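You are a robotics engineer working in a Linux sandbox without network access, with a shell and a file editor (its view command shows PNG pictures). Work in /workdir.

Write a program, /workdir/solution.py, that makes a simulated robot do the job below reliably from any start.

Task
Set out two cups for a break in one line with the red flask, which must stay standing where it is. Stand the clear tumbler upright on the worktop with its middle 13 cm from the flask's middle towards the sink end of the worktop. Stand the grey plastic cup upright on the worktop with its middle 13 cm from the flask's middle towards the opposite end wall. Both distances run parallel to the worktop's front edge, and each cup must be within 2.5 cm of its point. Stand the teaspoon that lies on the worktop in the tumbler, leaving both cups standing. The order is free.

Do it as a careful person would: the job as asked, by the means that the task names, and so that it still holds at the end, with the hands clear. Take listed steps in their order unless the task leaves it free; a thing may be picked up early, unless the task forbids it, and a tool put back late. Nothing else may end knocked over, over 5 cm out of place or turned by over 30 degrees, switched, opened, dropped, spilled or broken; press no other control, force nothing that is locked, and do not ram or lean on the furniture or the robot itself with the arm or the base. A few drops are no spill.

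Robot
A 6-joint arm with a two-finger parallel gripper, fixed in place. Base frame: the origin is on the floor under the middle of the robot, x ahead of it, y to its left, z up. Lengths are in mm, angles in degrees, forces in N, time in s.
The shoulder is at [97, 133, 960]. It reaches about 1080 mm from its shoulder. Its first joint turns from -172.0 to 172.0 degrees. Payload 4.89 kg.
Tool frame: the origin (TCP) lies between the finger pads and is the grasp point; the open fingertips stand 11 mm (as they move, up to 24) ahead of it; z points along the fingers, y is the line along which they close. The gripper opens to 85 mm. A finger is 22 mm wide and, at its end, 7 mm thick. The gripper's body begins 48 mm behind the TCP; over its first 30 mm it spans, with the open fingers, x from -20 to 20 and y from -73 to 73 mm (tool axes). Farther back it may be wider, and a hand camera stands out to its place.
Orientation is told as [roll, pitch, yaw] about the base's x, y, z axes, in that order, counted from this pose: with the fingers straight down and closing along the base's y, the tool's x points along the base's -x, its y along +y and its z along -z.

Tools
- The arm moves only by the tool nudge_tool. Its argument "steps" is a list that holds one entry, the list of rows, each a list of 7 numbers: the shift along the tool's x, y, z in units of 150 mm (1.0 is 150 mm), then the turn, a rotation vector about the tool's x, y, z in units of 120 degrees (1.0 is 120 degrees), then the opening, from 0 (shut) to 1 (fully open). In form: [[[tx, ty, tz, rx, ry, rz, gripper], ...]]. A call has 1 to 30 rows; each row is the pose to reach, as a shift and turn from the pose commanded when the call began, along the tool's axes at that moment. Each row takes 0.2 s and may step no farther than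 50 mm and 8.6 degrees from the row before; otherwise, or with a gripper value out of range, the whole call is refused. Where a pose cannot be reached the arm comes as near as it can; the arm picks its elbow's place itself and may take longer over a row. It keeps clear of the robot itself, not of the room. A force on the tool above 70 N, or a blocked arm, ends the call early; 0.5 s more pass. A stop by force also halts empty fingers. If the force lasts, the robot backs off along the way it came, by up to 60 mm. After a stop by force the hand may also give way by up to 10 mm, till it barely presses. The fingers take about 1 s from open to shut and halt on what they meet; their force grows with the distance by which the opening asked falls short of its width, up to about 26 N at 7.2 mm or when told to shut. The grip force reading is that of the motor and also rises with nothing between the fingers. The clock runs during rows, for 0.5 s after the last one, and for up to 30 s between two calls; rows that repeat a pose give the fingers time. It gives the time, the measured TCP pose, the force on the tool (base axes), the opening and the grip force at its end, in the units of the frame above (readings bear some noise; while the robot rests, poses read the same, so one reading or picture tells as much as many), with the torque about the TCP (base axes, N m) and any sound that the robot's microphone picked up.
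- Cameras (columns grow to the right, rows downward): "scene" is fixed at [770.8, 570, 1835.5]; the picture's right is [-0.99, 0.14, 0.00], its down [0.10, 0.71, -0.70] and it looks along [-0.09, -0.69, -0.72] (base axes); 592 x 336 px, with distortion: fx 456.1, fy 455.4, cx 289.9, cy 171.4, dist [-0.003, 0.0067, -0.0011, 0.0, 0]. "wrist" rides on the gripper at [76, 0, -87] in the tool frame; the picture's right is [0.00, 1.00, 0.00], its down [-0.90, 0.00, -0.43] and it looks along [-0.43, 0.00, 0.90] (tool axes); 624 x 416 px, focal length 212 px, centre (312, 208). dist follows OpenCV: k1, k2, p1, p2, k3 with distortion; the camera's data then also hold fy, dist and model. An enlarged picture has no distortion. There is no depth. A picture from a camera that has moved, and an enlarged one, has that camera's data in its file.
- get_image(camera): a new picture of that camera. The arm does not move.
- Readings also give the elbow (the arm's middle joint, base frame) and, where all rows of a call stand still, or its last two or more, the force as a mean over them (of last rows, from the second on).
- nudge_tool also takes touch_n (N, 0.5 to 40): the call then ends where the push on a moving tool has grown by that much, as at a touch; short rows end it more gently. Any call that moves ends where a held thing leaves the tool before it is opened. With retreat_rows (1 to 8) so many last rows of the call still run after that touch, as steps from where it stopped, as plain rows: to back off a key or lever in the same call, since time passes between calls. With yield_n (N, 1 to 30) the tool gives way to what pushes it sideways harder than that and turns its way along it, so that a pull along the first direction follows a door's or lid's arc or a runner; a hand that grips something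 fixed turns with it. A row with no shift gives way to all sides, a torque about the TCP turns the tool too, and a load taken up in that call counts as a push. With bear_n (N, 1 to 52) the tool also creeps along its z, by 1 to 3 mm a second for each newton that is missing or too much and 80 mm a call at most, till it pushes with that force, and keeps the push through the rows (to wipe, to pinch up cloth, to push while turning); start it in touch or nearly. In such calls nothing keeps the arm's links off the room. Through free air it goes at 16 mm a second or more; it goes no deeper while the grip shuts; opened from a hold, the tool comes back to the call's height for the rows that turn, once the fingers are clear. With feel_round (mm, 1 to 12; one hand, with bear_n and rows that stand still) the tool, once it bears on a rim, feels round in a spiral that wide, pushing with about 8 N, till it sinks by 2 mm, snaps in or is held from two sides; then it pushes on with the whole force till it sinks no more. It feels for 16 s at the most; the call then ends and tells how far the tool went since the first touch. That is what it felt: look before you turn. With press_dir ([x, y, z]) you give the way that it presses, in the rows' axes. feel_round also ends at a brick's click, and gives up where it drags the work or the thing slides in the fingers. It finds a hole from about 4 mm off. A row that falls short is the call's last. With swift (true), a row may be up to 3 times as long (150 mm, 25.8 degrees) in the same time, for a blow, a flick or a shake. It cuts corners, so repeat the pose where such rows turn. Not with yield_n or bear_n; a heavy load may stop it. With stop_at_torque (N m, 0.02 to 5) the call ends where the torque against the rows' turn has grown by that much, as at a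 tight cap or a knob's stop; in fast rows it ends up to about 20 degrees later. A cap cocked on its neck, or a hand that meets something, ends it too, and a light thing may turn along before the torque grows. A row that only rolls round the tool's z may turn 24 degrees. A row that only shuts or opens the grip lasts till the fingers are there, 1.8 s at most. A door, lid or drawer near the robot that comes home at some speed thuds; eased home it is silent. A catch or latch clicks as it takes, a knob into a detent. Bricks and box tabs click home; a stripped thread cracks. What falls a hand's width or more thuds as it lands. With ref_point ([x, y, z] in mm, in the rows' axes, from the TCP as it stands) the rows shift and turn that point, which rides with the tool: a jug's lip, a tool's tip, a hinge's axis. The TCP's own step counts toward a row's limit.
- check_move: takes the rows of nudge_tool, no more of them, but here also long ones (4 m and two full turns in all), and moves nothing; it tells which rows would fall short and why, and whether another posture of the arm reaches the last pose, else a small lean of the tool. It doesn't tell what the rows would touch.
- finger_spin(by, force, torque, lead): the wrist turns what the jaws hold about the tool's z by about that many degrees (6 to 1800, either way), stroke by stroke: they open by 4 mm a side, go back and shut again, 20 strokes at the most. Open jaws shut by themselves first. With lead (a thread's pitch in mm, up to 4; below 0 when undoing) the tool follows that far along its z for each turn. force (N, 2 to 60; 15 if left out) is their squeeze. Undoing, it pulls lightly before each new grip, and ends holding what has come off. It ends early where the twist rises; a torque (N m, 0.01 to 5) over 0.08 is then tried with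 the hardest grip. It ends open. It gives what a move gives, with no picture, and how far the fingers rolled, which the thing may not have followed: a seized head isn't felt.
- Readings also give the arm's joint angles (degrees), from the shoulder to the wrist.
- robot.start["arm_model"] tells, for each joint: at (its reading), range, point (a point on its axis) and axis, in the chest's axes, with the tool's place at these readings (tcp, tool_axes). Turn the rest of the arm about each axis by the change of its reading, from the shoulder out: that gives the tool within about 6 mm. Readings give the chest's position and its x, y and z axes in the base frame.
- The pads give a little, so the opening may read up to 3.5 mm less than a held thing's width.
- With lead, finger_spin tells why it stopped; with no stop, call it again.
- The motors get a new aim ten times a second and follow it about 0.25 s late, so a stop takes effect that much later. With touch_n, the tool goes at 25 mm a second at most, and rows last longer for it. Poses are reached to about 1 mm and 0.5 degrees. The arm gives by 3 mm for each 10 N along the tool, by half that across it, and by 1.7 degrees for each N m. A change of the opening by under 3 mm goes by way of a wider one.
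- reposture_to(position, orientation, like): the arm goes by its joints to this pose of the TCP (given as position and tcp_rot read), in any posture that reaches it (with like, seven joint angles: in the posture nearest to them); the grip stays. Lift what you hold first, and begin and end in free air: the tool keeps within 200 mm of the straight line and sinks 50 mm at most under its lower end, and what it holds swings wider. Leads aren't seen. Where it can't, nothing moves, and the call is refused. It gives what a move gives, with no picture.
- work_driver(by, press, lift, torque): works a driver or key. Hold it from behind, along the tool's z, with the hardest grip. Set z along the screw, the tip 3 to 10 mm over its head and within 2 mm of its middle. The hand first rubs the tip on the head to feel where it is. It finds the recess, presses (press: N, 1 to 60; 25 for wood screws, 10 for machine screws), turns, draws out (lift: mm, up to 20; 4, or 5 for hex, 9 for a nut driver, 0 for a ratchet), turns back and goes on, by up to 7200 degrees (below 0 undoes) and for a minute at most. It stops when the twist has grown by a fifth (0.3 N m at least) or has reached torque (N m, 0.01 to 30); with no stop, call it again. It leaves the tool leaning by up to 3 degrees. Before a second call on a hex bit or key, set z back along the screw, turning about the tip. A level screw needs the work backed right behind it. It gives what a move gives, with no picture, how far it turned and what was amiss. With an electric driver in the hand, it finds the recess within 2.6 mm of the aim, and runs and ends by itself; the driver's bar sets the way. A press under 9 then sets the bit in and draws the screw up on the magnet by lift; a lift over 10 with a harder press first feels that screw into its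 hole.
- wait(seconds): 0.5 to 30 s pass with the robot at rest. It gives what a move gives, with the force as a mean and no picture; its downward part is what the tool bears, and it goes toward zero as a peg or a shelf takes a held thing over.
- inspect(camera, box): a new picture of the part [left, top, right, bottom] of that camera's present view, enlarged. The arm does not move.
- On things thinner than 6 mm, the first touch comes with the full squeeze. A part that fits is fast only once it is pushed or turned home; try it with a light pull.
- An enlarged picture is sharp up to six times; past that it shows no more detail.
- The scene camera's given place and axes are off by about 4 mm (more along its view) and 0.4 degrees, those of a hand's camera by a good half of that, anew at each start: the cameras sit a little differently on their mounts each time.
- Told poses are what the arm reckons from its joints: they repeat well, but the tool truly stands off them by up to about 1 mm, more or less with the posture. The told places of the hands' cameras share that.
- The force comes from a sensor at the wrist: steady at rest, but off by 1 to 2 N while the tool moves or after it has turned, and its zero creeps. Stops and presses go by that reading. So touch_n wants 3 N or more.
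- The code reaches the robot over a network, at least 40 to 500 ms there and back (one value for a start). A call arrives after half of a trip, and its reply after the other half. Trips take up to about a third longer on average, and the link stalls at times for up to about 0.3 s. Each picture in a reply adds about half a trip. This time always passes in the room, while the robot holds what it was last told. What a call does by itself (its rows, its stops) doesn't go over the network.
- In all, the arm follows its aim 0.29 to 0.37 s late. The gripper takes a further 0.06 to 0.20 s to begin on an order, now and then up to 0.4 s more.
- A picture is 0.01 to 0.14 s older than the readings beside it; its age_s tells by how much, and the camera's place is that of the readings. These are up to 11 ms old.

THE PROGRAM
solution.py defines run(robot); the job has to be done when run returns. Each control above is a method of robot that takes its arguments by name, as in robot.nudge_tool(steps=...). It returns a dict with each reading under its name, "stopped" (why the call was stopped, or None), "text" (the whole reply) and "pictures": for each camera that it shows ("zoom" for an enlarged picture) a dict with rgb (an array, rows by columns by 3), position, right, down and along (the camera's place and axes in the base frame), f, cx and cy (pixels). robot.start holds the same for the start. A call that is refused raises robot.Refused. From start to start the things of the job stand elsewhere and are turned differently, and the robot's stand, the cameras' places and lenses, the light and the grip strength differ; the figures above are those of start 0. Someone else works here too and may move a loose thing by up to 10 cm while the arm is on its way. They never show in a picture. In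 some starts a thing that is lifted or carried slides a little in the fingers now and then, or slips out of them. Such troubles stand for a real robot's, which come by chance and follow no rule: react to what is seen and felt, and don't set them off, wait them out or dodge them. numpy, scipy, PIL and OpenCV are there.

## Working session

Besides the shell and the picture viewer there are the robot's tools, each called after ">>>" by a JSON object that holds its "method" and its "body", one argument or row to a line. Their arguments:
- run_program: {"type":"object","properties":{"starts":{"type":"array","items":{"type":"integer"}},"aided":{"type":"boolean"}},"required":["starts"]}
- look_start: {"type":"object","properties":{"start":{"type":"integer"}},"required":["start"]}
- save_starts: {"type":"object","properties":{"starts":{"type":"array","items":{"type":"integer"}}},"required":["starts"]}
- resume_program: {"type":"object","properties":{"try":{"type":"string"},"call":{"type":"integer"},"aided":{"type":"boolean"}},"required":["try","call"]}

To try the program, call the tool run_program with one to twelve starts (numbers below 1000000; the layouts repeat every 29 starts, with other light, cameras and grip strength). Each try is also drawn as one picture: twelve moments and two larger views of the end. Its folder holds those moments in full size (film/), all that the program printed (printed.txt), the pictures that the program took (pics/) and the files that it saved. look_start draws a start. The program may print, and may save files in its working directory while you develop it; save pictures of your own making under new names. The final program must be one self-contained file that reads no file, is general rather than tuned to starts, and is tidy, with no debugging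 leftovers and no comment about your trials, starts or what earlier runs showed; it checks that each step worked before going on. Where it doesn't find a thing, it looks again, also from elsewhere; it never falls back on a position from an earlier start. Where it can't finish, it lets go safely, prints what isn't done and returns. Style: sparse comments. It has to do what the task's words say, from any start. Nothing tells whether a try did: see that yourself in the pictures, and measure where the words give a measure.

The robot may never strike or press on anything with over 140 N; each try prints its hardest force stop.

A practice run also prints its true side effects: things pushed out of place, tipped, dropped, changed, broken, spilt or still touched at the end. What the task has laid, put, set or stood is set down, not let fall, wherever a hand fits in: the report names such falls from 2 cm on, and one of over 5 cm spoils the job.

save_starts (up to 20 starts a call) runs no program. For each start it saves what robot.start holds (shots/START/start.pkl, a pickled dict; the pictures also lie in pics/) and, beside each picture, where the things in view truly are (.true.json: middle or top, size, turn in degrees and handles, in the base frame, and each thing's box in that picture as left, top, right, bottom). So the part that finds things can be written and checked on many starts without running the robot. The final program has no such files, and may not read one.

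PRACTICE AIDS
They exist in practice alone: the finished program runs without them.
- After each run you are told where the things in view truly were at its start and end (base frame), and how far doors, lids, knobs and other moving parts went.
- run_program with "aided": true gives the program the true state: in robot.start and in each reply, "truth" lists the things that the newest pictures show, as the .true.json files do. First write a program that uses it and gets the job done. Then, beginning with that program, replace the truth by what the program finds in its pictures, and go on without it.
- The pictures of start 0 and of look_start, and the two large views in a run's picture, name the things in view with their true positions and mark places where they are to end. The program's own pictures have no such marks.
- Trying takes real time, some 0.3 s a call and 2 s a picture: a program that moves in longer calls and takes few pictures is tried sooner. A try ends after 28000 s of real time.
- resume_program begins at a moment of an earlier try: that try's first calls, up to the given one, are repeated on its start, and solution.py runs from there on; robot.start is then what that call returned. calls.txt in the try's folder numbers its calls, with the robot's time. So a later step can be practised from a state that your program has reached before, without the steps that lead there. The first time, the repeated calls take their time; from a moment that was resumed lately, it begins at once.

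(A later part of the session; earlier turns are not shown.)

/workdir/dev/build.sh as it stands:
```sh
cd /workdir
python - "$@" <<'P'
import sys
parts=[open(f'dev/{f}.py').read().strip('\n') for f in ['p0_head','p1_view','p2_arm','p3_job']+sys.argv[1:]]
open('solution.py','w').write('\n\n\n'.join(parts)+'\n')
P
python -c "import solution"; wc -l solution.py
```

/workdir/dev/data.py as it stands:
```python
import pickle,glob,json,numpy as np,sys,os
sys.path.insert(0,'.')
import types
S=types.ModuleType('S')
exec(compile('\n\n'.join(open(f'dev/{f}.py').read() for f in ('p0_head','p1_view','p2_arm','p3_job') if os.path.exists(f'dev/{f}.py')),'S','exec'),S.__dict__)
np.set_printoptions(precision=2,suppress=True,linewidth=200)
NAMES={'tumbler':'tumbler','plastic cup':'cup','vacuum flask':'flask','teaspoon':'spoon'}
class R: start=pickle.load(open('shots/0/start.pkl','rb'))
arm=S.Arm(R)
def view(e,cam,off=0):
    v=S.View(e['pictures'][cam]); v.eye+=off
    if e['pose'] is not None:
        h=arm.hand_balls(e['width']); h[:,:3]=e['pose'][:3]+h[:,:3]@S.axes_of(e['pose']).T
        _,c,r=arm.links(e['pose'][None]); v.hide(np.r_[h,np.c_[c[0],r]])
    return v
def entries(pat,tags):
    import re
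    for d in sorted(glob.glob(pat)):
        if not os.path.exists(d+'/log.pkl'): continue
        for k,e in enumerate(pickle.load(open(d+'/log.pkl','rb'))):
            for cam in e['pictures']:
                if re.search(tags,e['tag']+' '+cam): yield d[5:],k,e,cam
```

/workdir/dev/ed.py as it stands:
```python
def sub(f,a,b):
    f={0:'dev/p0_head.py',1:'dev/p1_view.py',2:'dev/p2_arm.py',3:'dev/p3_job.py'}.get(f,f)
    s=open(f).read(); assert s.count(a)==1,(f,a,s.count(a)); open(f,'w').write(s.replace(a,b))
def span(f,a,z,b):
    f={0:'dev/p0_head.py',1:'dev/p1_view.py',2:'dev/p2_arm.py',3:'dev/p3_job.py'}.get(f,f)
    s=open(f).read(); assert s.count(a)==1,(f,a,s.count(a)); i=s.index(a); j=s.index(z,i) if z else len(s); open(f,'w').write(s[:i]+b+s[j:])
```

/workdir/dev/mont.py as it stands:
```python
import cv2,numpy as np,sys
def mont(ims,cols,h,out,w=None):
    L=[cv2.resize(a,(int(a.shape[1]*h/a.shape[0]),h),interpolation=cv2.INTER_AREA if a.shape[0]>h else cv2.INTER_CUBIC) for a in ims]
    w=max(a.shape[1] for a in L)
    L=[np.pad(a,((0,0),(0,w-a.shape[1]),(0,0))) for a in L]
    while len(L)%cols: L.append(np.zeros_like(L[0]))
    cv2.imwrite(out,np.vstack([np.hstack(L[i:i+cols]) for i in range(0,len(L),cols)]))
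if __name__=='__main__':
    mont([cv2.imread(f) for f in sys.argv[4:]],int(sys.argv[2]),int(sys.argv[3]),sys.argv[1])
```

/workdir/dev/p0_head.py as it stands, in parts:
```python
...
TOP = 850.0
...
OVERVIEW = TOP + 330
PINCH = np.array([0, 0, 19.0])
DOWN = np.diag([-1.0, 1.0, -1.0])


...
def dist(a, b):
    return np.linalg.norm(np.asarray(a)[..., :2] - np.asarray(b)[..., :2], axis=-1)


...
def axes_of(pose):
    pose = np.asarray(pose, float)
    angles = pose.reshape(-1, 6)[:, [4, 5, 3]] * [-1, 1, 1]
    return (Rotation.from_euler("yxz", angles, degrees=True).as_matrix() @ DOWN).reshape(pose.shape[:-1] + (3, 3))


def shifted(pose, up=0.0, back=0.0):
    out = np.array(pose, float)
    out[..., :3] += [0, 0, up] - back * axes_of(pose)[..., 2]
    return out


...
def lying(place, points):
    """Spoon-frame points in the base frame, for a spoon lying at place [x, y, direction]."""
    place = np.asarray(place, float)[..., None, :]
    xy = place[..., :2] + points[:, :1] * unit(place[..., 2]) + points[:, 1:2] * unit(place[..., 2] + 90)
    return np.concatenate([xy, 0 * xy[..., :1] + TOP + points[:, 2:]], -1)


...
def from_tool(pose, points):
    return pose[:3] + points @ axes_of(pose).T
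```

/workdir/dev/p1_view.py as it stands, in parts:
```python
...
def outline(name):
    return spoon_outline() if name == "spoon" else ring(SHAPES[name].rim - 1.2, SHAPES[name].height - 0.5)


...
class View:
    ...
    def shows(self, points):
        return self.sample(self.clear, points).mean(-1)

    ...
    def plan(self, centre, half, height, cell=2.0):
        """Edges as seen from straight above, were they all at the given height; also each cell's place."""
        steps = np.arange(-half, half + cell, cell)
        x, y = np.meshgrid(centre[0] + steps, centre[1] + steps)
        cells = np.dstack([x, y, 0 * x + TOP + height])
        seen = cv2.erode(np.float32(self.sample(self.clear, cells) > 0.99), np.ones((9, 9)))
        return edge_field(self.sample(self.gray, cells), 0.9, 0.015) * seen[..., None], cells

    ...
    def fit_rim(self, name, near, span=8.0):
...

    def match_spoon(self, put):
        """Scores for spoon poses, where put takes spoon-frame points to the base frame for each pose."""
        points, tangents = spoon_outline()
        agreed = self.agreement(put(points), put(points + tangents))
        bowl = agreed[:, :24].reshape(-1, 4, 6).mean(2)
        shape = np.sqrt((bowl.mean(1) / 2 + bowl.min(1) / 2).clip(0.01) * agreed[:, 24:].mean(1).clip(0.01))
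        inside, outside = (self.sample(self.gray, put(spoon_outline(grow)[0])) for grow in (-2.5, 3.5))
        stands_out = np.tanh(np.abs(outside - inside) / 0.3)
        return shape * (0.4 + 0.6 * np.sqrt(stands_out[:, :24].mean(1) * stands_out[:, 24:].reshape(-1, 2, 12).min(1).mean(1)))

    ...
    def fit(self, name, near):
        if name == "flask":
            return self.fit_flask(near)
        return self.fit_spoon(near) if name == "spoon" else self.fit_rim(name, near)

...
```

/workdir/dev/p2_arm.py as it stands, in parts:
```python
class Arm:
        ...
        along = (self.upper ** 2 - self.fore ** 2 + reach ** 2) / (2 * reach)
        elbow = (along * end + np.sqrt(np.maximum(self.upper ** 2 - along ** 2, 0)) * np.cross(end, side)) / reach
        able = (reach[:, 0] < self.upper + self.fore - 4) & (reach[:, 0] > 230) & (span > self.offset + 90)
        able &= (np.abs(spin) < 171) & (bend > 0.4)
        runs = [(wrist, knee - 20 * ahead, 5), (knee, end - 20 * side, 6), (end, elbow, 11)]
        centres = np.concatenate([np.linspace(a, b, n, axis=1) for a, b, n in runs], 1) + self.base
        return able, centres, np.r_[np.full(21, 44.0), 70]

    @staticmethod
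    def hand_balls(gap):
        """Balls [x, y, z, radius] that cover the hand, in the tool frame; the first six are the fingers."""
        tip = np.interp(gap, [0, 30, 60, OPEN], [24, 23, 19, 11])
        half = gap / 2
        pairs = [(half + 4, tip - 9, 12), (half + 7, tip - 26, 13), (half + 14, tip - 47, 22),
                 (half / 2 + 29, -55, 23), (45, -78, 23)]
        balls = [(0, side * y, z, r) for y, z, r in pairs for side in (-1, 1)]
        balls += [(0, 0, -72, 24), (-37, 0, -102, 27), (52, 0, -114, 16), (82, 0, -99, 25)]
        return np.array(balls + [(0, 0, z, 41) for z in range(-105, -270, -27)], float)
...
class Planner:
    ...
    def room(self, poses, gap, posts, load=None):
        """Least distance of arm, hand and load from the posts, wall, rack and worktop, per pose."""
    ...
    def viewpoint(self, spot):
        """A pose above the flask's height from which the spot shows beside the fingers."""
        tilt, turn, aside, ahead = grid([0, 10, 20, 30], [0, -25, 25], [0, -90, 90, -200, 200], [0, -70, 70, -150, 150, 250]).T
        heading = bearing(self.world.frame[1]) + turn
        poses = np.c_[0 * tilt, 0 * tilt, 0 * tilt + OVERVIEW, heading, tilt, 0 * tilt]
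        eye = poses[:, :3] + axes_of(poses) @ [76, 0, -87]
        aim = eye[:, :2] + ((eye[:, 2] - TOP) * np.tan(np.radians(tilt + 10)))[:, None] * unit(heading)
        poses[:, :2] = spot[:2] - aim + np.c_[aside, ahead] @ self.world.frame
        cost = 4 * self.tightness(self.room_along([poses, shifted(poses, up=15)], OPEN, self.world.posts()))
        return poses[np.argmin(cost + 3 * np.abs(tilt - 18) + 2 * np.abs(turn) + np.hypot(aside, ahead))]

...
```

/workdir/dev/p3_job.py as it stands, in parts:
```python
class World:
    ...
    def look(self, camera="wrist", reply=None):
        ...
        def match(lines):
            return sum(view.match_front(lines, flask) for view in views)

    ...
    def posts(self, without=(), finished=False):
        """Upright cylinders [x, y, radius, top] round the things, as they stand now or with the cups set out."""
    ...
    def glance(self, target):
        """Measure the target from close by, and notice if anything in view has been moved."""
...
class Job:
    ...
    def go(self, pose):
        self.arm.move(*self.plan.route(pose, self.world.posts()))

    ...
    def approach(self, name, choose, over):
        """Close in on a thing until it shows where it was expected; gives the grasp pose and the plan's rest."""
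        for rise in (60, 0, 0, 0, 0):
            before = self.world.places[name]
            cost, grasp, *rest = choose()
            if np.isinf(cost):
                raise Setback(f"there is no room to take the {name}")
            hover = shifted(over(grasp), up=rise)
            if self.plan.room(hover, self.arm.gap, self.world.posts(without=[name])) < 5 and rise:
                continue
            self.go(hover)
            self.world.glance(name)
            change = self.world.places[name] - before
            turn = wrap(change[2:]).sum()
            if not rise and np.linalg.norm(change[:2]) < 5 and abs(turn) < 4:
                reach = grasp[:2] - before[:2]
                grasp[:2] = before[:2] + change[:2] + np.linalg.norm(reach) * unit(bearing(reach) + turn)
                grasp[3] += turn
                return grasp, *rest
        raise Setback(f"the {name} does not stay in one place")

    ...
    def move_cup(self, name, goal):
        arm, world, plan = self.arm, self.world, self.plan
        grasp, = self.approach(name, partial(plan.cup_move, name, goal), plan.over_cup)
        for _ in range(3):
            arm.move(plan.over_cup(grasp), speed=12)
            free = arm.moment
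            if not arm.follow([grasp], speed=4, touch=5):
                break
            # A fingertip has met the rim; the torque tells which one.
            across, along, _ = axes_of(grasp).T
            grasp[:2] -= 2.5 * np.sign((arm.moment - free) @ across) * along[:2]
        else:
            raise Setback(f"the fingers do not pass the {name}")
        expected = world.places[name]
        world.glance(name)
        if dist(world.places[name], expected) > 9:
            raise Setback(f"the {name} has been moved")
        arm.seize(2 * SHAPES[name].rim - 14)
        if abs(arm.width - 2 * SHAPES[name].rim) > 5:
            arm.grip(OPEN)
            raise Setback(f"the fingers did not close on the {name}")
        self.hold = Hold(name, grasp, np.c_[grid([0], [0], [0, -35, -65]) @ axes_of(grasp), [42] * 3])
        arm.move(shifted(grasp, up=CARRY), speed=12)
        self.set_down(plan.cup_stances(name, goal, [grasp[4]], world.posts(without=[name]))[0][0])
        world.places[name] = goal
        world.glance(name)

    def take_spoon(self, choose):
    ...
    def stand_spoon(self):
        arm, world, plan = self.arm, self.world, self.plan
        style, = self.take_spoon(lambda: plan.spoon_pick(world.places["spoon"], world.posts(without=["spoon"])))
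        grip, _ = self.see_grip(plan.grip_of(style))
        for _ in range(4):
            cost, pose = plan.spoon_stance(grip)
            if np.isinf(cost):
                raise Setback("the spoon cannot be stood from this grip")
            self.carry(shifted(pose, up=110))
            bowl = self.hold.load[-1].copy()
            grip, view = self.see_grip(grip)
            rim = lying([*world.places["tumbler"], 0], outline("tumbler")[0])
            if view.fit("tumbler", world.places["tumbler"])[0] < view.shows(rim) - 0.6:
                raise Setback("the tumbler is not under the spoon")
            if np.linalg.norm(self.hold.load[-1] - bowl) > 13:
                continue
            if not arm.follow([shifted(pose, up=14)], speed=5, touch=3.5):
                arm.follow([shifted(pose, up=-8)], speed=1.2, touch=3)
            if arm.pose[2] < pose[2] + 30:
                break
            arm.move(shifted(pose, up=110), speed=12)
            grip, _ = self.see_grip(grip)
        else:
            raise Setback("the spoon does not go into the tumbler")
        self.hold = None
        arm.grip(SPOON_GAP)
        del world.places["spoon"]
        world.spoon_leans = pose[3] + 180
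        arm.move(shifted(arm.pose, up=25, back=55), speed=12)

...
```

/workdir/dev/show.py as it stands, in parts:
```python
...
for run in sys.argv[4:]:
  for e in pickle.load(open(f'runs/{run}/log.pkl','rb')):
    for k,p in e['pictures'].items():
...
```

View /workdir/dev/a.png

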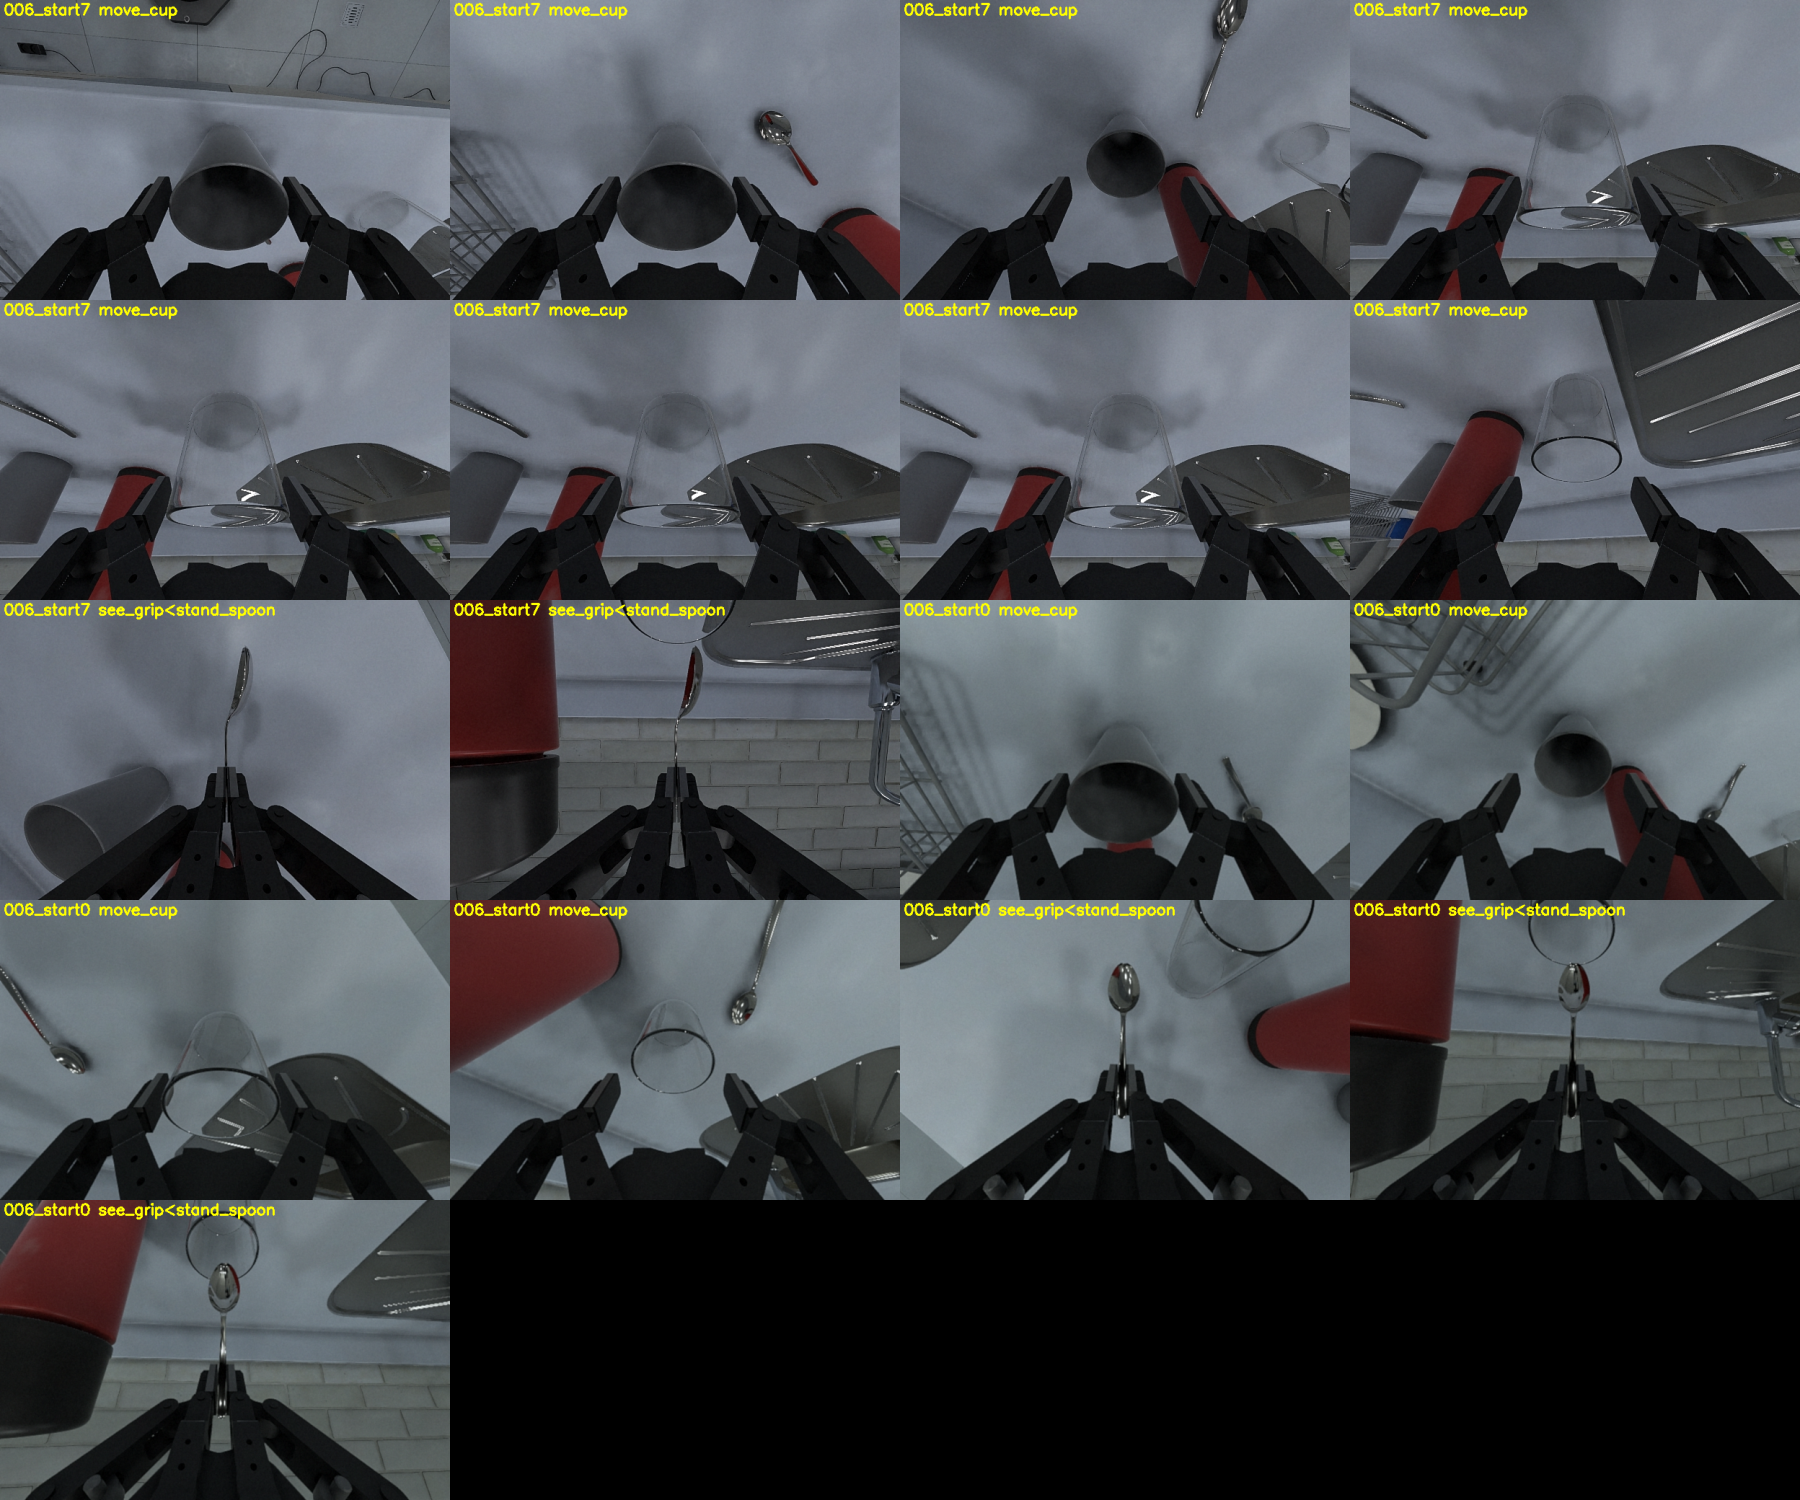

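```bash
cd /workdir; export OMP_NUM_THREADS=1 OPENBLAS_NUM_THREADS=1
PYTHONPATH=dev python - <<'E'
from ed import *
sub(0,'PINCH = np.array([0, 0, 19.0])\n','PINCH = np.array([0, 0, 19.0])\nHAND_CAMERA = np.array([76.0, 0, -87])\n')
sub(2,'axes_of(poses) @ [76, 0, -87]','axes_of(poses) @ HAND_CAMERA')
sub(1,'''    def match_spoon(self, put):''','''    def lacks(self, name, place):
        """Whether a cup's rim is plainly not at a place where it would be in view."""
        return self.fit_rim(name, place)[0] < self.shows(lying([*place, 0], outline(name)[0])) - 0.72

    def match_spoon(self, put):''')
sub(3,'''            hover = shifted(over(grasp), up=rise)
            if self.plan.room(hover, self.arm.gap, self.world.posts(without=[name])) < 5 and rise:
                continue
            self.go(hover)
''','''            self.go(self.plan.hover(over(grasp), rise))
''')
sub(2,'''    @staticmethod
    def over_cup(grasp):''','''    def hover(self, pose, rise):
        """The pose raised until the camera looks down on the rims, and by rise more, as far as there is room."""
        rise += max(TOP + 185 - from_tool(pose, HAND_CAMERA)[2], 0)
        poses = np.linspace(pose, shifted(pose, up=rise), 8)
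        return poses[np.cumprod(self.room(poses[1:], self.arm.gap, self.world.posts()) > 5).sum()]

    @staticmethod
    def over_cup(grasp):''')
sub(3,'''        expected = world.places[name]
        world.glance(name)
        if dist(world.places[name], expected) > 9:
''','''        if world.look().lacks(name, world.places[name]):
''')
sub(3,'''        world.places[name] = goal
        world.glance(name)
''','''        world.places[name] = goal
''')
sub(3,'''            rim = lying([*world.places["tumbler"], 0], outline("tumbler")[0])
            if view.fit("tumbler", world.places["tumbler"])[0] < view.shows(rim) - 0.6:
''','''            if view.lacks("tumbler", world.places["tumbler"]):
''')
E
bash dev/build.sh logger
```

```text
1124 solution.py
```

>>> {"method": "run_program", "body": {
  "starts": [30,31,32,33,34,35,37,39,43,44,46,47],
  "aided": true
}}

```text
start 30: the program ran to its end; ended at 338 s after 170 calls; force stops 0; side effects: none; picture: runs/007_start30/film.png
truly, at the start (base frame, mm): tumbler middle [688.0, -156.0, 896.0], turned 61.0 degrees; right worktop top [508.0, -748.0, 850.0], turned -135.0 degrees; plastic cup middle [493.0, -490.0, 900.0], turned 179.0 degrees; teaspoon middle [568.0, -329.0, 857.0], turned 96.0 degrees; vacuum flask middle [951.0, -359.0, 976.0], turned -135.0 degrees; dish rack middle [339.0, -735.0, 913.0], turned -135.0 degrees
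truly, at the end (base frame, mm): tumbler middle [688.0, -156.0, 896.0], turned 61.0 degrees; plastic cup middle [859.0, -451.0, 900.0], turned -59.0 degrees; teaspoon middle [568.0, -329.0, 857.0], turned 96.0 degrees; glass top [688.0, -156.0, 862.0], turned 61.0 degrees; vacuum flask middle [951.0, -359.0, 976.0], turned -135.0 degrees; flask cup middle [951.0, -359.0, 1082.0], turned -135.0 degrees
[2] move:cup [1] move:tumbler [1] move:tumbler [1] move:tumbler [1] move:tumbler [1] move:tumbler [1] move:tumbler [1] move:tumbler [1] move:tumbler [1] move:tumbler [1] move:tumbler [1] move:tumbler [1] move:tumbler [1] move:tumbler [1] move:tumbler [1] move:tumbler [1] cpu 72
Setback: the tumbler has been moved
Setback: the tumbler has been moved
Setback: the tumbler has been moved
Setback: the tumbler has been moved
Setback: the tumbler has been moved
Setback: the tumbler has been moved
Setback: the tumbler has been moved
Setback: the tumbler has been moved
Setback: the tumbler has been moved
Setback: the tumbler has been moved
Setback: the tumbler has been moved
Setback: the tumbler has been moved
Setback: the tumbler has been moved
Setback: the tumbler has been moved
Setback: the tumbler has been moved
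Not done: the tumbler is not at its point; the teaspoon was not seen standing in the tumbler

start 31: the program ran to its end; ended at 187 s after 71 calls; force stops 0; side effects: none; picture: runs/007_start31/film.png
truly, at the start (base frame, mm): tumbler middle [996.0, -128.0, 896.0], turned -14.0 degrees; plastic cup middle [594.0, -537.0, 900.0], turned -130.0 degrees; teaspoon middle [717.0, -269.0, 857.0], turned -150.0 degrees; glass top [996.0, -128.0, 862.0], turned -14.0 degrees; vacuum flask middle [803.0, -637.0, 976.0], turned -135.0 degrees
truly, at the end (base frame, mm): tumbler middle [900.0, -550.0, 896.0], turned -69.0 degrees; right worktop top [508.0, -748.0, 850.0], turned -135.0 degrees; plastic cup middle [714.0, -732.0, 900.0], turned -111.0 degrees; teaspoon middle [909.0, -560.0, 917.0], turned 135.0 degrees; glass top [900.0, -550.0, 862.0], turned -69.0 degrees; vacuum flask middle [803.0, -637.0, 976.0], turned -135.0 degrees; flask cup middle [803.0, -637.0, 1082.0], turned -135.0 degrees
[6] move:tumbler [2] move:cup [2] stand_spoon [1] None cpu 36

start 32: the program ran to its end; ended at 169 s after 70 calls; force stops 0; side effects: none; picture: runs/007_start32/film.png
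truly, at the start (base frame, mm): tumbler middle [729.0, -230.0, 896.0], turned 66.0 degrees; right worktop top [402.0, -783.0, 850.0], turned -135.0 degrees; plastic cup middle [215.0, -520.0, 900.0], turned -122.0 degrees; teaspoon middle [613.0, -153.0, 857.0], turned 82.0 degrees; glass top [729.0, -230.0, 862.0], turned 66.0 degrees; vacuum flask middle [535.0, -430.0, 976.0], turned -135.0 degrees
truly, at the end (base frame, mm): tumbler middle [628.0, -340.0, 896.0], turned 16.0 degrees; right worktop top [402.0, -783.0, 850.0], turned -135.0 degrees; plastic cup middle [445.0, -525.0, 900.0], turned -130.0 degrees; teaspoon middle [638.0, -349.0, 917.0], turned 135.0 degrees; vacuum flask middle [535.0, -430.0, 976.0], turned -135.0 degrees; flask cup middle [535.0, -430.0, 1082.0], turned -135.0 degrees
[1] move:cup [1] move:tumbler [1] stand_spoon [1] stand_spoon [1] None cpu 24
Setback: the fingers did not close on the spoon's handle

start 33: the program ran to its end; ended at 231 s after 104 calls; force stops 0; side effects: none; picture: runs/007_start33/film.png
truly, at the start (base frame, mm): tumbler middle [747.0, -240.0, 896.0], turned 105.0 degrees; right worktop top [437.0, -748.0, 850.0], turned -135.0 degrees; plastic cup middle [488.0, -540.0, 900.0], turned 149.0 degrees; teaspoon middle [591.0, -191.0, 857.0], turned -142.0 degrees; vacuum flask middle [845.0, -360.0, 976.0], turned -135.0 degrees; flask cup middle [845.0, -360.0, 1082.0], turned -135.0 degrees
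truly, at the end (base frame, mm): tumbler middle [941.0, -273.0, 896.0], turned 70.0 degrees; right worktop top [437.0, -748.0, 850.0], turned -135.0 degrees; plastic cup middle [754.0, -452.0, 900.0], turned -151.0 degrees; teaspoon middle [940.0, -286.0, 918.0], turned 79.0 degrees; vacuum flask middle [845.0, -360.0, 976.0], turned -135.0 degrees; flask cup middle [845.0, -360.0, 1082.0], turned -135.0 degrees
[2] move:cup [1] move:tumbler [2] stand_spoon [1] stand_spoon [1] stand_spoon [1] stand_spoon [1] None cpu 34
Setback: the held thing slipped out of the fingers
Setback: the fingers did not close on the spoon's handle
Setback: the fingers did not close on the spoon's handle

start 34: the program ran to its end; ended at 210 s after 86 calls; force stops 0; side effects: none; picture: runs/007_start34/film.png
truly, at the start (base frame, mm): tumbler middle [827.0, 57.0, 896.0], turned 85.0 degrees; right worktop top [472.0, -713.0, 850.0], turned -135.0 degrees; plastic cup middle [557.0, -594.0, 900.0], turned -10.0 degrees; teaspoon middle [554.0, -266.0, 857.0], turned 12.0 degrees; glass top [827.0, 57.0, 862.0], turned 85.0 degrees; vacuum flask middle [859.0, -634.0, 976.0], turned -135.0 degrees; dish rack middle [272.0, -775.0, 913.0], turned -135.0 degrees
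truly, at the end (base frame, mm): tumbler middle [959.0, -546.0, 896.0], turned 39.0 degrees; right worktop top [472.0, -713.0, 850.0], turned -135.0 degrees; plastic cup middle [772.0, -728.0, 900.0], turned 28.0 degrees; teaspoon middle [970.0, -554.0, 916.0], turned 138.0 degrees; vacuum flask middle [859.0, -634.0, 976.0], turned -135.0 degrees; flask cup middle [859.0, -634.0, 1082.0], turned -135.0 degrees
[3] move:cup [3] move:tumbler [3] stand_spoon HEARD:thud [2] stand_spoon [2] None cpu 36
Setback: the held thing slipped out of the fingers

start 35: the program ran to its end; ended at 152 s after 62 calls; force stops 0; side effects: none; picture: runs/007_start35/film.png
truly, at the start (base frame, mm): tumbler middle [677.0, 5.0, 896.0], turned -77.0 degrees; right worktop top [366.0, -536.0, 850.0], turned -135.0 degrees; plastic cup middle [561.0, -227.0, 900.0], turned 160.0 degrees; teaspoon middle [491.0, -81.0, 857.0], turned -91.0 degrees; vacuum flask middle [750.0, -384.0, 976.0], turned -135.0 degrees; flask cup middle [750.0, -384.0, 1082.0], turned -135.0 degrees
truly, at the end (base frame, mm): tumbler middle [845.0, -293.0, 896.0], turned -65.0 degrees; right worktop top [366.0, -536.0, 850.0], turned -135.0 degrees; plastic cup middle [659.0, -476.0, 900.0], turned -160.0 degrees; teaspoon middle [855.0, -301.0, 917.0], turned 138.0 degrees; vacuum flask middle [750.0, -384.0, 976.0], turned -135.0 degrees; flask cup middle [750.0, -384.0, 1082.0], turned -135.0 degrees
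[3] move:cup [2] move:tumbler [2] stand_spoon [1] None cpu 28

start 37: the program ran to its end; ended at 132 s after 59 calls; force stops 0; side effects: none; picture: runs/007_start37/film.png
truly, at the start (base frame, mm): tumbler middle [876.0, -264.0, 896.0], turned -76.0 degrees; right worktop top [437.0, -748.0, 850.0], turned -135.0 degrees; plastic cup middle [388.0, -490.0, 900.0], turned -55.0 degrees; teaspoon middle [601.0, -269.0, 857.0], turned 86.0 degrees; glass top [876.0, -264.0, 862.0], turned -76.0 degrees; vacuum flask middle [559.0, -546.0, 976.0], turned -135.0 degrees; flask cup middle [559.0, -546.0, 1082.0], turned -135.0 degrees
truly, at the end (base frame, mm): tumbler middle [651.0, -455.0, 896.0], turned -138.0 degrees; right worktop top [437.0, -748.0, 850.0], turned -135.0 degrees; plastic cup middle [470.0, -642.0, 900.0], turned 27.0 degrees; teaspoon middle [659.0, -466.0, 917.0], turned 128.0 degrees; vacuum flask middle [559.0, -546.0, 976.0], turned -135.0 degrees; flask cup middle [559.0, -546.0, 1082.0], turned -135.0 degrees
[2] move:tumbler [1] move:cup [1] stand_spoon [1] None cpu 23

start 39: the program ran to its end; ended at 137 s after 59 calls; force stops 0; side effects: none; picture: runs/007_start39/film.png
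truly, at the start (base frame, mm): tumbler middle [721.0, -140.0, 896.0], turned -8.0 degrees; plastic cup middle [443.0, -474.0, 900.0], turned -31.0 degrees; teaspoon middle [561.0, -399.0, 857.0], turned 15.0 degrees; glass top [721.0, -140.0, 862.0], turned -8.0 degrees; vacuum flask middle [794.0, -456.0, 976.0], turned -135.0 degrees; flask cup middle [794.0, -456.0, 1082.0], turned -135.0 degrees
truly, at the end (base frame, mm): tumbler middle [890.0, -369.0, 896.0], turned -57.0 degrees; right worktop top [437.0, -748.0, 850.0], turned -135.0 degrees; plastic cup middle [704.0, -550.0, 900.0], turned 32.0 degrees; teaspoon middle [898.0, -379.0, 917.0], turned 126.0 degrees; glass top [890.0, -369.0, 862.0], turned -57.0 degrees; vacuum flask middle [794.0, -456.0, 976.0], turned -135.0 degrees; flask cup middle [794.0, -456.0, 1082.0], turned -135.0 degrees
[3] move:cup [1] move:tumbler [1] stand_spoon [1] None cpu 21

start 43: the program ran to its end; ended at 230 s after 100 calls; force stops 0; side effects: none; picture: runs/007_start43/film.png
truly, at the start (base frame, mm): tumbler middle [898.0, -218.0, 896.0], turned 99.0 degrees; right worktop top [437.0, -748.0, 850.0], turned -135.0 degrees; plastic cup middle [678.0, -389.0, 900.0], turned -63.0 degrees; teaspoon middle [602.0, -233.0, 857.0], turned 99.0 degrees; glass top [898.0, -218.0, 862.0], turned 99.0 degrees; vacuum flask middle [816.0, -502.0, 976.0], turned -135.0 degrees
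truly, at the end (base frame, mm): tumbler middle [912.0, -416.0, 896.0], turned 50.0 degrees; right worktop top [437.0, -748.0, 850.0], turned -135.0 degrees; plastic cup middle [728.0, -596.0, 900.0], turned -31.0 degrees; teaspoon middle [924.0, -426.0, 918.0], turned 170.0 degrees; glass top [912.0, -416.0, 862.0], turned 50.0 degrees; vacuum flask middle [816.0, -502.0, 976.0], turned -135.0 degrees; flask cup middle [816.0, -502.0, 1082.0], turned -135.0 degrees
[2] move:cup [2] move:tumbler [2] move:tumbler [3] stand_spoon [2] stand_spoon [1] None cpu 45
Setback: the held thing slipped out of the fingers
Setback: the held thing slipped out of the fingers

start 44: the program ran to its end; ended at 515 s after 197 calls; force stops 0; side effects: none; picture: runs/007_start44/film.png
truly, at the start (base frame, mm): tumbler middle [698.0, -51.0, 896.0], turned 59.0 degrees; right worktop top [437.0, -748.0, 850.0], turned -135.0 degrees; plastic cup middle [638.0, -462.0, 900.0], turned -70.0 degrees; teaspoon middle [723.0, -243.0, 857.0], turned 28.0 degrees; vacuum flask middle [896.0, -460.0, 976.0], turned -135.0 degrees; dish rack middle [331.0, -716.0, 913.0], turned -135.0 degrees
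truly, at the end (base frame, mm): tumbler middle [994.0, -371.0, 896.0], turned 17.0 degrees; plastic cup middle [811.0, -554.0, 900.0], turned -43.0 degrees; teaspoon middle [911.0, -342.0, 858.0], turned -125.0 degrees; vacuum flask middle [896.0, -460.0, 976.0], turned -135.0 degrees; flask cup middle [896.0, -460.0, 1082.0], turned -135.0 degrees
[2] move:cup RIM [2] move:cup [3] move:tumbler [2] stand_spoon [1] stand_spoon [1] stand_spoon [1] shift_spoon [1] shift_spoon [1] shift_spoon [1] shift_spoon [1] shift_spoon [1] shift_spoon [1] shift_spoon [1] shift_spoon [1] shift_spoon [1] shift_spoon [1] cpu 82
Setback: the held thing slipped out of the fingers
Setback: the held thing slipped out of the fingers
Setback: the held thing slipped out of the fingers
Setback: the held thing slipped out of the fingers
Setback: the spoon is not where it was seen
Setback: the spoon is not where it was seen
Setback: the spoon is not where it was seen
Setback: the spoon is not where it was seen
Setback: the spoon is not where it was seen
Setback: the spoon is not where it was seen
Setback: the spoon is not where it was seen
Setback: the spoon is not where it was seen
Setback: the spoon is not where it was seen
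Setback: the spoon is not where it was seen
Not done: the teaspoon was not seen standing in the tumbler

start 46: the program ran to its end; ended at 237 s after 91 calls; force stops 0; side effects: none; picture: runs/007_start46/film.png
truly, at the start (base frame, mm): tumbler middle [844.0, -74.0, 896.0], turned 50.0 degrees; right worktop top [472.0, -783.0, 850.0], turned -135.0 degrees; plastic cup middle [481.0, -513.0, 900.0], turned 148.0 degrees; teaspoon middle [605.0, -376.0, 857.0], turned 102.0 degrees; vacuum flask middle [900.0, -298.0, 976.0], turned -135.0 degrees
truly, at the end (base frame, mm): tumbler middle [999.0, -213.0, 896.0], turned -2.0 degrees; right worktop top [472.0, -783.0, 850.0], turned -135.0 degrees; plastic cup middle [811.0, -391.0, 900.0], turned -156.0 degrees; teaspoon middle [1010.0, -220.0, 917.0], turned 142.0 degrees; vacuum flask middle [900.0, -298.0, 976.0], turned -135.0 degrees; flask cup middle [900.0, -298.0, 1082.0], turned -135.0 degrees
[2] move:cup [1] move:tumbler [1] move:tumbler [2] stand_spoon [2] stand_spoon [2] None cpu 34
Setback: the fingers did not close on the tumbler
Setback: the held thing slipped out of the fingers

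start 47: the program ran to its end; ended at 131 s after 58 calls; force stops 0; side effects: none; picture: runs/007_start47/film.png
truly, at the start (base frame, mm): tumbler middle [787.0, -235.0, 896.0], turned 74.0 degrees; right worktop top [366.0, -748.0, 850.0], turned -135.0 degrees; plastic cup middle [414.0, -388.0, 900.0], turned -79.0 degrees; teaspoon middle [571.0, -153.0, 857.0], turned 172.0 degrees; glass top [787.0, -235.0, 862.0], turned 74.0 degrees; vacuum flask middle [572.0, -380.0, 976.0], turned -135.0 degrees; flask cup middle [572.0, -380.0, 1082.0], turned -135.0 degrees
truly, at the end (base frame, mm): tumbler middle [663.0, -289.0, 896.0], turned 96.0 degrees; right worktop top [366.0, -748.0, 850.0], turned -135.0 degrees; plastic cup middle [482.0, -471.0, 900.0], turned -97.0 degrees; teaspoon middle [673.0, -298.0, 918.0], turned 141.0 degrees; glass top [663.0, -289.0, 862.0], turned 96.0 degrees; vacuum flask middle [572.0, -380.0, 976.0], turned -135.0 degrees; flask cup middle [572.0, -380.0, 1082.0], turned -135.0 degrees
[2] move:cup [1] move:tumbler [1] stand_spoon [1] None cpu 23
```

```bash
cd /workdir; cat > dev/sb.py <<'E'
import sys,re
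n=int(sys.argv[1])
for run in sys.argv[2:]:
    L=open(f'runs/{run}/trace.txt').read().split('\n'); seen={}
    for i,l in enumerate(L):
        if l.startswith('Setback'):
            seen[l]=seen.get(l,0)+1
            if seen[l]>(4 if 'slipped' in l or 'close' in l else 1): continue
            step=[x for x in L[:i] if x.startswith('STEP')][-1:] or ['x x']; w=step[0].split()[1]; t='spoon' if 'spoon' in w else w[5:].replace('(park)','')
            tr=lambda ls:[m.group(1)+m.group(2) for x in ls for m in [re.match(r"LOOK (\d+) .*'%s': (\[.*?\])"%t,x)] if m]
            ap=[x for x in L[:i] if x.startswith('APPROACHED')][-1:]
            print(run,w,l[9:],'|',tr(L[:i])[-1:],'->',tr(L[i:])[:1],re.sub(r'array|[() ]|APPROACHED','',''.join(ap)))
            for x in [x for x in L[:i] if x.startswith('    ')][-n:][:n]: print('   ',re.sub(r'<\S+|stopped in |: the .*','',x.strip()))
E
python dev/sb.py 3 007_start{30,32,33,34,43,44,46}
```

```text
007_start30 move:tumbler the tumbler has been moved | ['9[688, -156, 896, 61, 0]'] -> ['10[688, -156, 896, 61, 0]'] [683.9,-154.,926.4,-25.7,45.,0.],
    23 go 54.0 5  [675.0, -149.9, 1027.1] [-0.2, -44.8, -25.4] F [0.7, -0.4, 0.4] w 85.1 0.0
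    25 move_cup 56.5 8  [675.2, -149.8, 970.5] [0.4, -45.1, -26.3] F [1.2, -0.2, 0.1] w 85.1 0.0
    26 move_cup 59.8 13 5 [683.5, -153.9, 926.5] [0.4, -45.1, -25.8] F [-0.4, -0.2, 0.7] w 85.1 0.1
007_start32 stand_spoon the fingers did not close on the spoon's handle | ['12[613, -153, 857, 82, 0]'] -> ['13[610, -153, 857, 78, 0]'] [607.6,-192.8,874.8,-97.8,-12.,0.],[-36.,0.,12.,0.]
    44 take_spoon 104.1 4  [607.6, -192.6, 876.8] [0.0, 12.0, -97.5] F [0.0, -0.2, -0.1] w 25.5 0.0
    45 take_spoon 106.0 3  [608.0, -193.3, 878.5] [0.1, 11.9, -97.5] F [0.3, 0.1, 4.0] w 0.0 28.1
    46 take_spoon 108.3 3  [608.0, -193.4, 878.7] [0.0, 11.9, -97.5] F [0.0, 0.5, -0.1] w 25.9 0.1
007_start33 stand_spoon the held thing slipped out of the fingers | ['15[527, -214, 904, -145, 18]'] -> ['16[780, -234, 857, 160, 0]'] [548.1,-199.8,875.5,33.9,-28.,0.],[-36.,0.,28.,0.]
    49 take_spoon 105.2 3  [549.0, -199.8, 877.4] [-0.1, 27.9, 33.9] F [-0.6, -0.3, -0.4] w 8.2 25.1
    50 take_spoon 107.5 8  [559.6, -191.8, 923.9] [-0.1, 27.9, 33.9] F [-0.7, -0.3, -1.1] w 8.2 24.6
    52 carry 111.1 27  [732.2, -205.1, 1051.1] [-0.1, -5.5, -2.5] F [-1.0, 2.3, -0.9] w 0.0 20.5 row 12
007_start33 stand_spoon the fingers did not close on the spoon's handle | ['18[780, -234, 857, 160, 0]'] -> ['19[778, -238, 857, 155, 0]'] [815.,-244.9,875.8,-20.3,-5.,-6.],[-36.,0.,5.,-6.]
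    64 take_spoon 137.7 4  [814.9, -245.7, 876.4] [-5.8, 4.9, -20.9] F [-0.1, 0.0, -0.4] w 25.7 0.1
    65 take_spoon 139.4 3  [815.0, -245.5, 879.2] [-5.8, 5.0, -20.9] F [0.2, 0.4, 4.5] w 0.0 15.0
    66 take_spoon 141.7 3  [815.0, -245.5, 879.5] [-5.8, 5.0, -20.9] F [-0.2, 0.4, -0.3] w 26.1 0.1
007_start33 stand_spoon the fingers did not close on the spoon's handle | ['21[778, -238, 857, 155, 0]'] -> ['22[776, -241, 857, 153, 13]'] [811.3,-251.1,875.8,-25.1,-5.,-6.],[-36.,0.,5.,-6.]
    78 take_spoon 170.0 4  [811.8, -251.1, 876.5] [-6.2, 4.9, -25.4] F [-0.1, 0.2, 0.3] w 26.5 0.1
    79 take_spoon 172.0 3  [812.3, -251.5, 879.4] [-5.7, 5.0, -25.4] F [1.3, 0.8, 4.3] w 0.0 14.9
    80 take_spoon 174.1 3  [812.5, -251.5, 879.7] [-5.7, 5.1, -25.4] F [-0.3, 0.4, -0.1] w 26.1 0.0
007_start34 stand_spoon the held thing slipped out of the fingers | ['18[541, -268, 904, 11, 1]'] -> ['19[762, -505, 858, 75, 176]'] [517.9,-273.4,875.5,-168.8,-28.,0.],[-36.,0.,28.,0.]
    55 take_spoon 137.6 3  [517.9, -273.8, 877.6] [0.1, 27.6, -168.8] F [0.3, 0.2, -0.4] w 8.0 24.1
    56 take_spoon 140.0 8  [503.9, -275.5, 924.6] [-0.4, 28.1, -169.0] F [0.5, 0.2, -0.7] w 8.0 24.8
    58 carry 145.7 30  [768.4, -427.6, 1097.7] [-0.1, -25.1, -53.1] F [1.1, 0.2, -0.8] w 0.0 18.0 row 24
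007_start43 move:tumbler the held thing slipped out of the fingers | ['13[823, -183, 896, 97, 0]'] -> ['14[823, -184, 896, 100, 0]'] [819.6,-182.1,926.9,-23.2,20.,0.],
    33 move_cup 76.2 13 5 [819.3, -181.9, 926.6] [0.0, -19.9, -23.2] F [-0.2, -0.4, 0.0] w 85.3 0.0
    35 move_cup 78.2 3  [819.2, -181.9, 926.9] [0.0, -19.9, -23.2] F [-0.1, 0.1, 1.0] w 79.2 39.9
    36 move_cup 80.3 6  [819.4, -182.2, 962.3] [-0.1, -20.0, -23.2] F [-0.4, -0.4, 3.7] w 65.2 1.2
007_start43 stand_spoon the held thing slipped out of the fingers | ['24[602, -233, 857, 99, 0]'] -> ['25[606, -240, 857, 100, 18]'] [610.3,-277.2,875.5,-80.7,-28.,0.],[-36.,0.,28.,0.]
    72 take_spoon 162.5 4  [610.4, -277.5, 877.4] [0.2, 27.9, -80.6] F [-0.2, 0.0, -0.4] w 26.3 0.0
    73 take_spoon 164.5 3  [610.4, -277.6, 877.5] [0.2, 27.9, -80.6] F [-0.5, -0.3, -0.2] w 8.3 39.8
    74 take_spoon 166.9 8  [612.2, -290.8, 922.7] [-0.3, 28.1, -80.8] F [0.4, 0.1, -0.5] w 0.0 32.6 row 8
007_start44 move:cup the held thing slipped out of the fingers | ['5[638, -462, 900, -70, 0]'] -> ['6[644, -459, 900, -77, 0]'] [637.6,-461.4,934.9,-48.9,15.,0.],
    10 move_cup 26.0 14 5 [637.0, -461.4, 934.6] [0.2, -14.9, -48.9] F [0.3, -0.5, -1.0] w 85.2 0.1
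    12 move_cup 28.3 3  [637.0, -461.3, 935.0] [0.1, -14.9, -48.9] F [0.1, -0.7, 0.4] w 72.4 28.9
    13 move_cup 31.1 6  [637.2, -461.6, 966.5] [0.3, -15.0, -48.9] F [-0.3, 0.2, -0.8] w 57.1 0.1 row 6
007_start44 stand_spoon the held thing slipped out of the fingers | ['21[711, -250, 904, 29, 0]'] -> ['22[731, -276, 857, 46, 5]'] [690.2,-262.9,875.5,-151.6,-28.,0.],[-36.,0.,28.,0.]
    66 take_spoon 162.4 3  [690.1, -263.0, 876.4] [0.2, 28.1, -151.4] F [0.4, -0.6, -0.2] w 8.0 28.9
    67 take_spoon 164.9 8  [678.2, -269.3, 923.4] [0.2, 28.1, -151.4] F [1.0, -0.6, -1.0] w 8.0 29.2
    69 carry 168.3 27  [779.1, -295.5, 1000.9] [0.0, 0.3, -111.8] F [3.8, -0.4, -2.1] w 0.0 23.4 row 11
007_start44 stand_spoon the held thing slipped out of the fingers | ['24[731, -276, 857, 46, 5]'] -> ['25[727, -282, 857, 47, 0]'] [705.3,-304.,875.5,-133.5,-28.,0.],[-36.,0.,28.,0.]
    81 take_spoon 198.4 4  [704.9, -303.9, 876.6] [0.2, 27.9, -133.1] F [0.7, -0.3, -0.6] w 25.7 0.0
    82 take_spoon 200.2 3  [704.9, -303.9, 876.6] [0.2, 27.9, -133.1] F [0.8, -0.3, -0.6] w 8.0 29.0
    83 take_spoon 202.8 8  [695.5, -315.1, 922.4] [0.1, 28.4, -133.7] F [-0.3, -0.2, -0.4] w 0.0 23.0 row 8
007_start44 stand_spoon the held thing slipped out of the fingers | ['28[718, -293, 904, 48, 2]'] -> ['29[911, -342, 858, -125, 176]'] [700.1,-313.8,875.5,-132.7,-28.,0.],[-36.,0.,28.,0.]
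    96 take_spoon 236.6 3  [700.4, -314.1, 876.4] [-0.4, 28.1, -133.0] F [0.8, 0.3, -0.6] w 8.3 28.1
    97 take_spoon 239.0 8  [690.2, -323.9, 923.8] [0.4, 27.8, -132.7] F [0.5, -0.5, -1.2] w 8.3 29.1
    99 carry 244.3 27  [896.3, -343.6, 1096.6] [0.2, -42.3, -56.0] F [3.7, 1.7, -2.4] w 0.0 23.2 row 19
007_start44 shift_spoon the spoon is not where it was seen | ['31[911, -342, 858, -125, 176]'] -> ['32[911, -342, 858, -125, 176]'] [700.1,-313.8,875.5,-132.7,-28.,0.],[-36.,0.,28.,0.]
    104 take_spoon 257.6 3  [773.5, -332.4, 1180.7] [-0.3, -20.1, -45.0] F [-1.8, 1.3, 0.6] w 26.4 0.0
    105 go 262.7 18  [889.9, -335.3, 1036.1] [-24.7, -13.7, 54.6] F [-3.9, 9.1, 0.8] w 26.4 0.1
    107 go 265.7 5  [886.3, -339.6, 976.0] [-24.6, -13.7, 55.5] F [-3.3, 10.4, 0.9] w 26.4 0.1
007_start46 move:tumbler the fingers did not close on the tumbler | ['9[749, -69, 896, 50, 0]'] -> ['10[749, -69, 896, 50, 0]'] [840.3,-72.2,926.6,-15.,35.,0.],
    26 move_cup 69.5 13 5 [840.2, -72.1, 926.4] [-0.2, -35.0, -14.9] F [-0.1, -0.3, -0.4] w 85.2 0.0
    28 move_cup 72.2 3  [840.1, -72.1, 926.3] [-0.2, -35.0, -14.9] F [-0.2, 0.1, -0.2] w 65.2 0.1
    29 move_cup 74.4 3  [840.1, -72.0, 926.3] [-0.2, -35.0, -14.9] F [-0.1, -0.1, -0.1] w 85.2 0.0
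007_start46 stand_spoon the held thing slipped out of the fingers | ['18[610, -391, 904, 102, 0]'] -> ['19[621, -390, 857, 100, 0]'] [615.3,-414.1,875.5,-77.9,-28.,0.],[-36.,0.,28.,0.]
    59 take_spoon 152.1 3  [614.6, -413.6, 877.2] [0.0, 28.0, -78.0] F [-0.4, -0.2, -0.4] w 8.4 28.7
    60 take_spoon 154.8 8  [618.5, -428.4, 924.1] [0.0, 28.0, -78.0] F [-0.6, 0.3, -1.1] w 8.4 28.8
    62 carry 158.2 27  [686.4, -347.7, 978.2] [-0.2, 11.8, -65.9] F [0.4, 0.6, 1.4] w 0.0 23.2 row 8
```

```bash
cd /workdir; export OMP_NUM_THREADS=1 OPENBLAS_NUM_THREADS=1; cat > dev/pic.py <<'E'
from data import *
import cv2
from mont import mont
out=[]
for a in sys.argv[3:]:
    run,ks=a.split(':'); L=pickle.load(open(f'runs/{run}/log.pkl','rb'))
    for k in ks.split(','):
        e=L[int(k)]; cam=list(e['pictures'])[0]; im=e['pictures'][cam]['rgb'][...,::-1].copy()
        cv2.putText(im,f"{run} {k} {e['tag'][:12]}",(5,20),0,.7,(0,255,255),2); out.append(im)
mont(out,int(sys.argv[1]),int(sys.argv[2]),'dev/a.png')
E
python dev/pic.py 3 416 007_start44:29,30,31 007_start34:19,21,22,23,24 007_start30:9
python - <<'E'
import pickle
print(pickle.load(open('runs/007_start44/log.pkl','rb'))[30]['raw']['spoon'])
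E
grep -h -A6 'LOOK 29\|LOOK 30' runs/007_start44/trace.txt | grep 'WEIGH\|GLANCE'|cut -c1-200;  grep -h 'HELD' runs/007*/trace.txt | tr '\n' ' '
```

```text
{'name': 'teaspoon', 'centre': [911.0, -342.0, 858.0], 'size': [140.0, 29.0, 14.0], 'yaw': -125.0, 'tilt': 176, 'foot_top_z': [847.0, 869.0], 'handles': [[922.0, -327.0, 859.0]]}
WEIGH [] {'flask': [0.96], 'tumbler': [0.83, 0.45, 0.43], 'cup': [0.97, 0.38, 0.33], 'spoon': [0.73, 0.41, 0.32]}
GLANCE spoon {'flask': ([898, -460], 2.3), 'tumbler': ([993, -369], 2.5), 'cup': ([812, -554], 1.4), 'spoon': ([908, -345, 229], 4.1)}
HELD [-36.  62.   0.] 0.56 [-30.4  58.3  -2.7] HELD [-30.4  58.3  -2.7] 0.69 [-26.4  58.   -0.2] HELD [-36.  78.   0.] 0.76 [-35.   72.6  -3.4] HELD [-35.   72.6  -3.4] 0.67 [-35.6  67.   -3.2] HELD [-36.  62.   0.] 0.67 [-28.6  60.4  -2.4] HELD [-36.  85.   0.] 0.23 [-36.2  86.1   2.6] HELD [-36.  85.   0.] 0.17 [-39.  49.   2.] HELD [-36.  62.   0.] 0.76 [-28.   62.6  -0.1] HELD [-36.  70.   0.] 0.69 [-36.   64.   -1.2] HELD [-36.   64.   -1.2] 0.62 [-34.   62.    0.4] HELD [-36.  62.   0.] 0.76 [-29.   62.    0.7] HELD [-29.   62.    0.7] 0.7 [-31.2  61.4   3.4] HELD [-36.  70.   0.] 0.72 [-32.6  66.4  -0.6] HELD [-32.6  66.4  -0.6] 0.74 [-31.4  72.3   3.4] HELD [-36.  62.   0.] 0.55 [-28.6  59.1   0. ] HELD [-28.6  59.1   0. ] 0.29 [-41.6  37.1   0. ] HELD [-36.  62.   0.] 0.16 [-16.4  76.2  -0.8] HELD [-36.  62.   0.] 0.09 [-8.6 55.   0.5] HELD [-36.  62.   0.] 0.78 [-28.8  60.6   0. ] HELD [-36.  62.   0.] 0.7 [-33.6  59.7   1.1] HELD [-36.  62.   0.] 0.69 [-27.   62.   -1.4] HELD [-36.  62.   0.] 0.78 [-27.   61.2  -1.2] HELD [-27.   61.2  -1.2] 0.75 [-29.2  56.6  -1.2] HELD [-36.  78.   0.] 0.84 [-33.4  75.2  -0.7] HELD [-33.4  75.2  -0.7] 0.63 [-33.   76.2   1.6] 
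```

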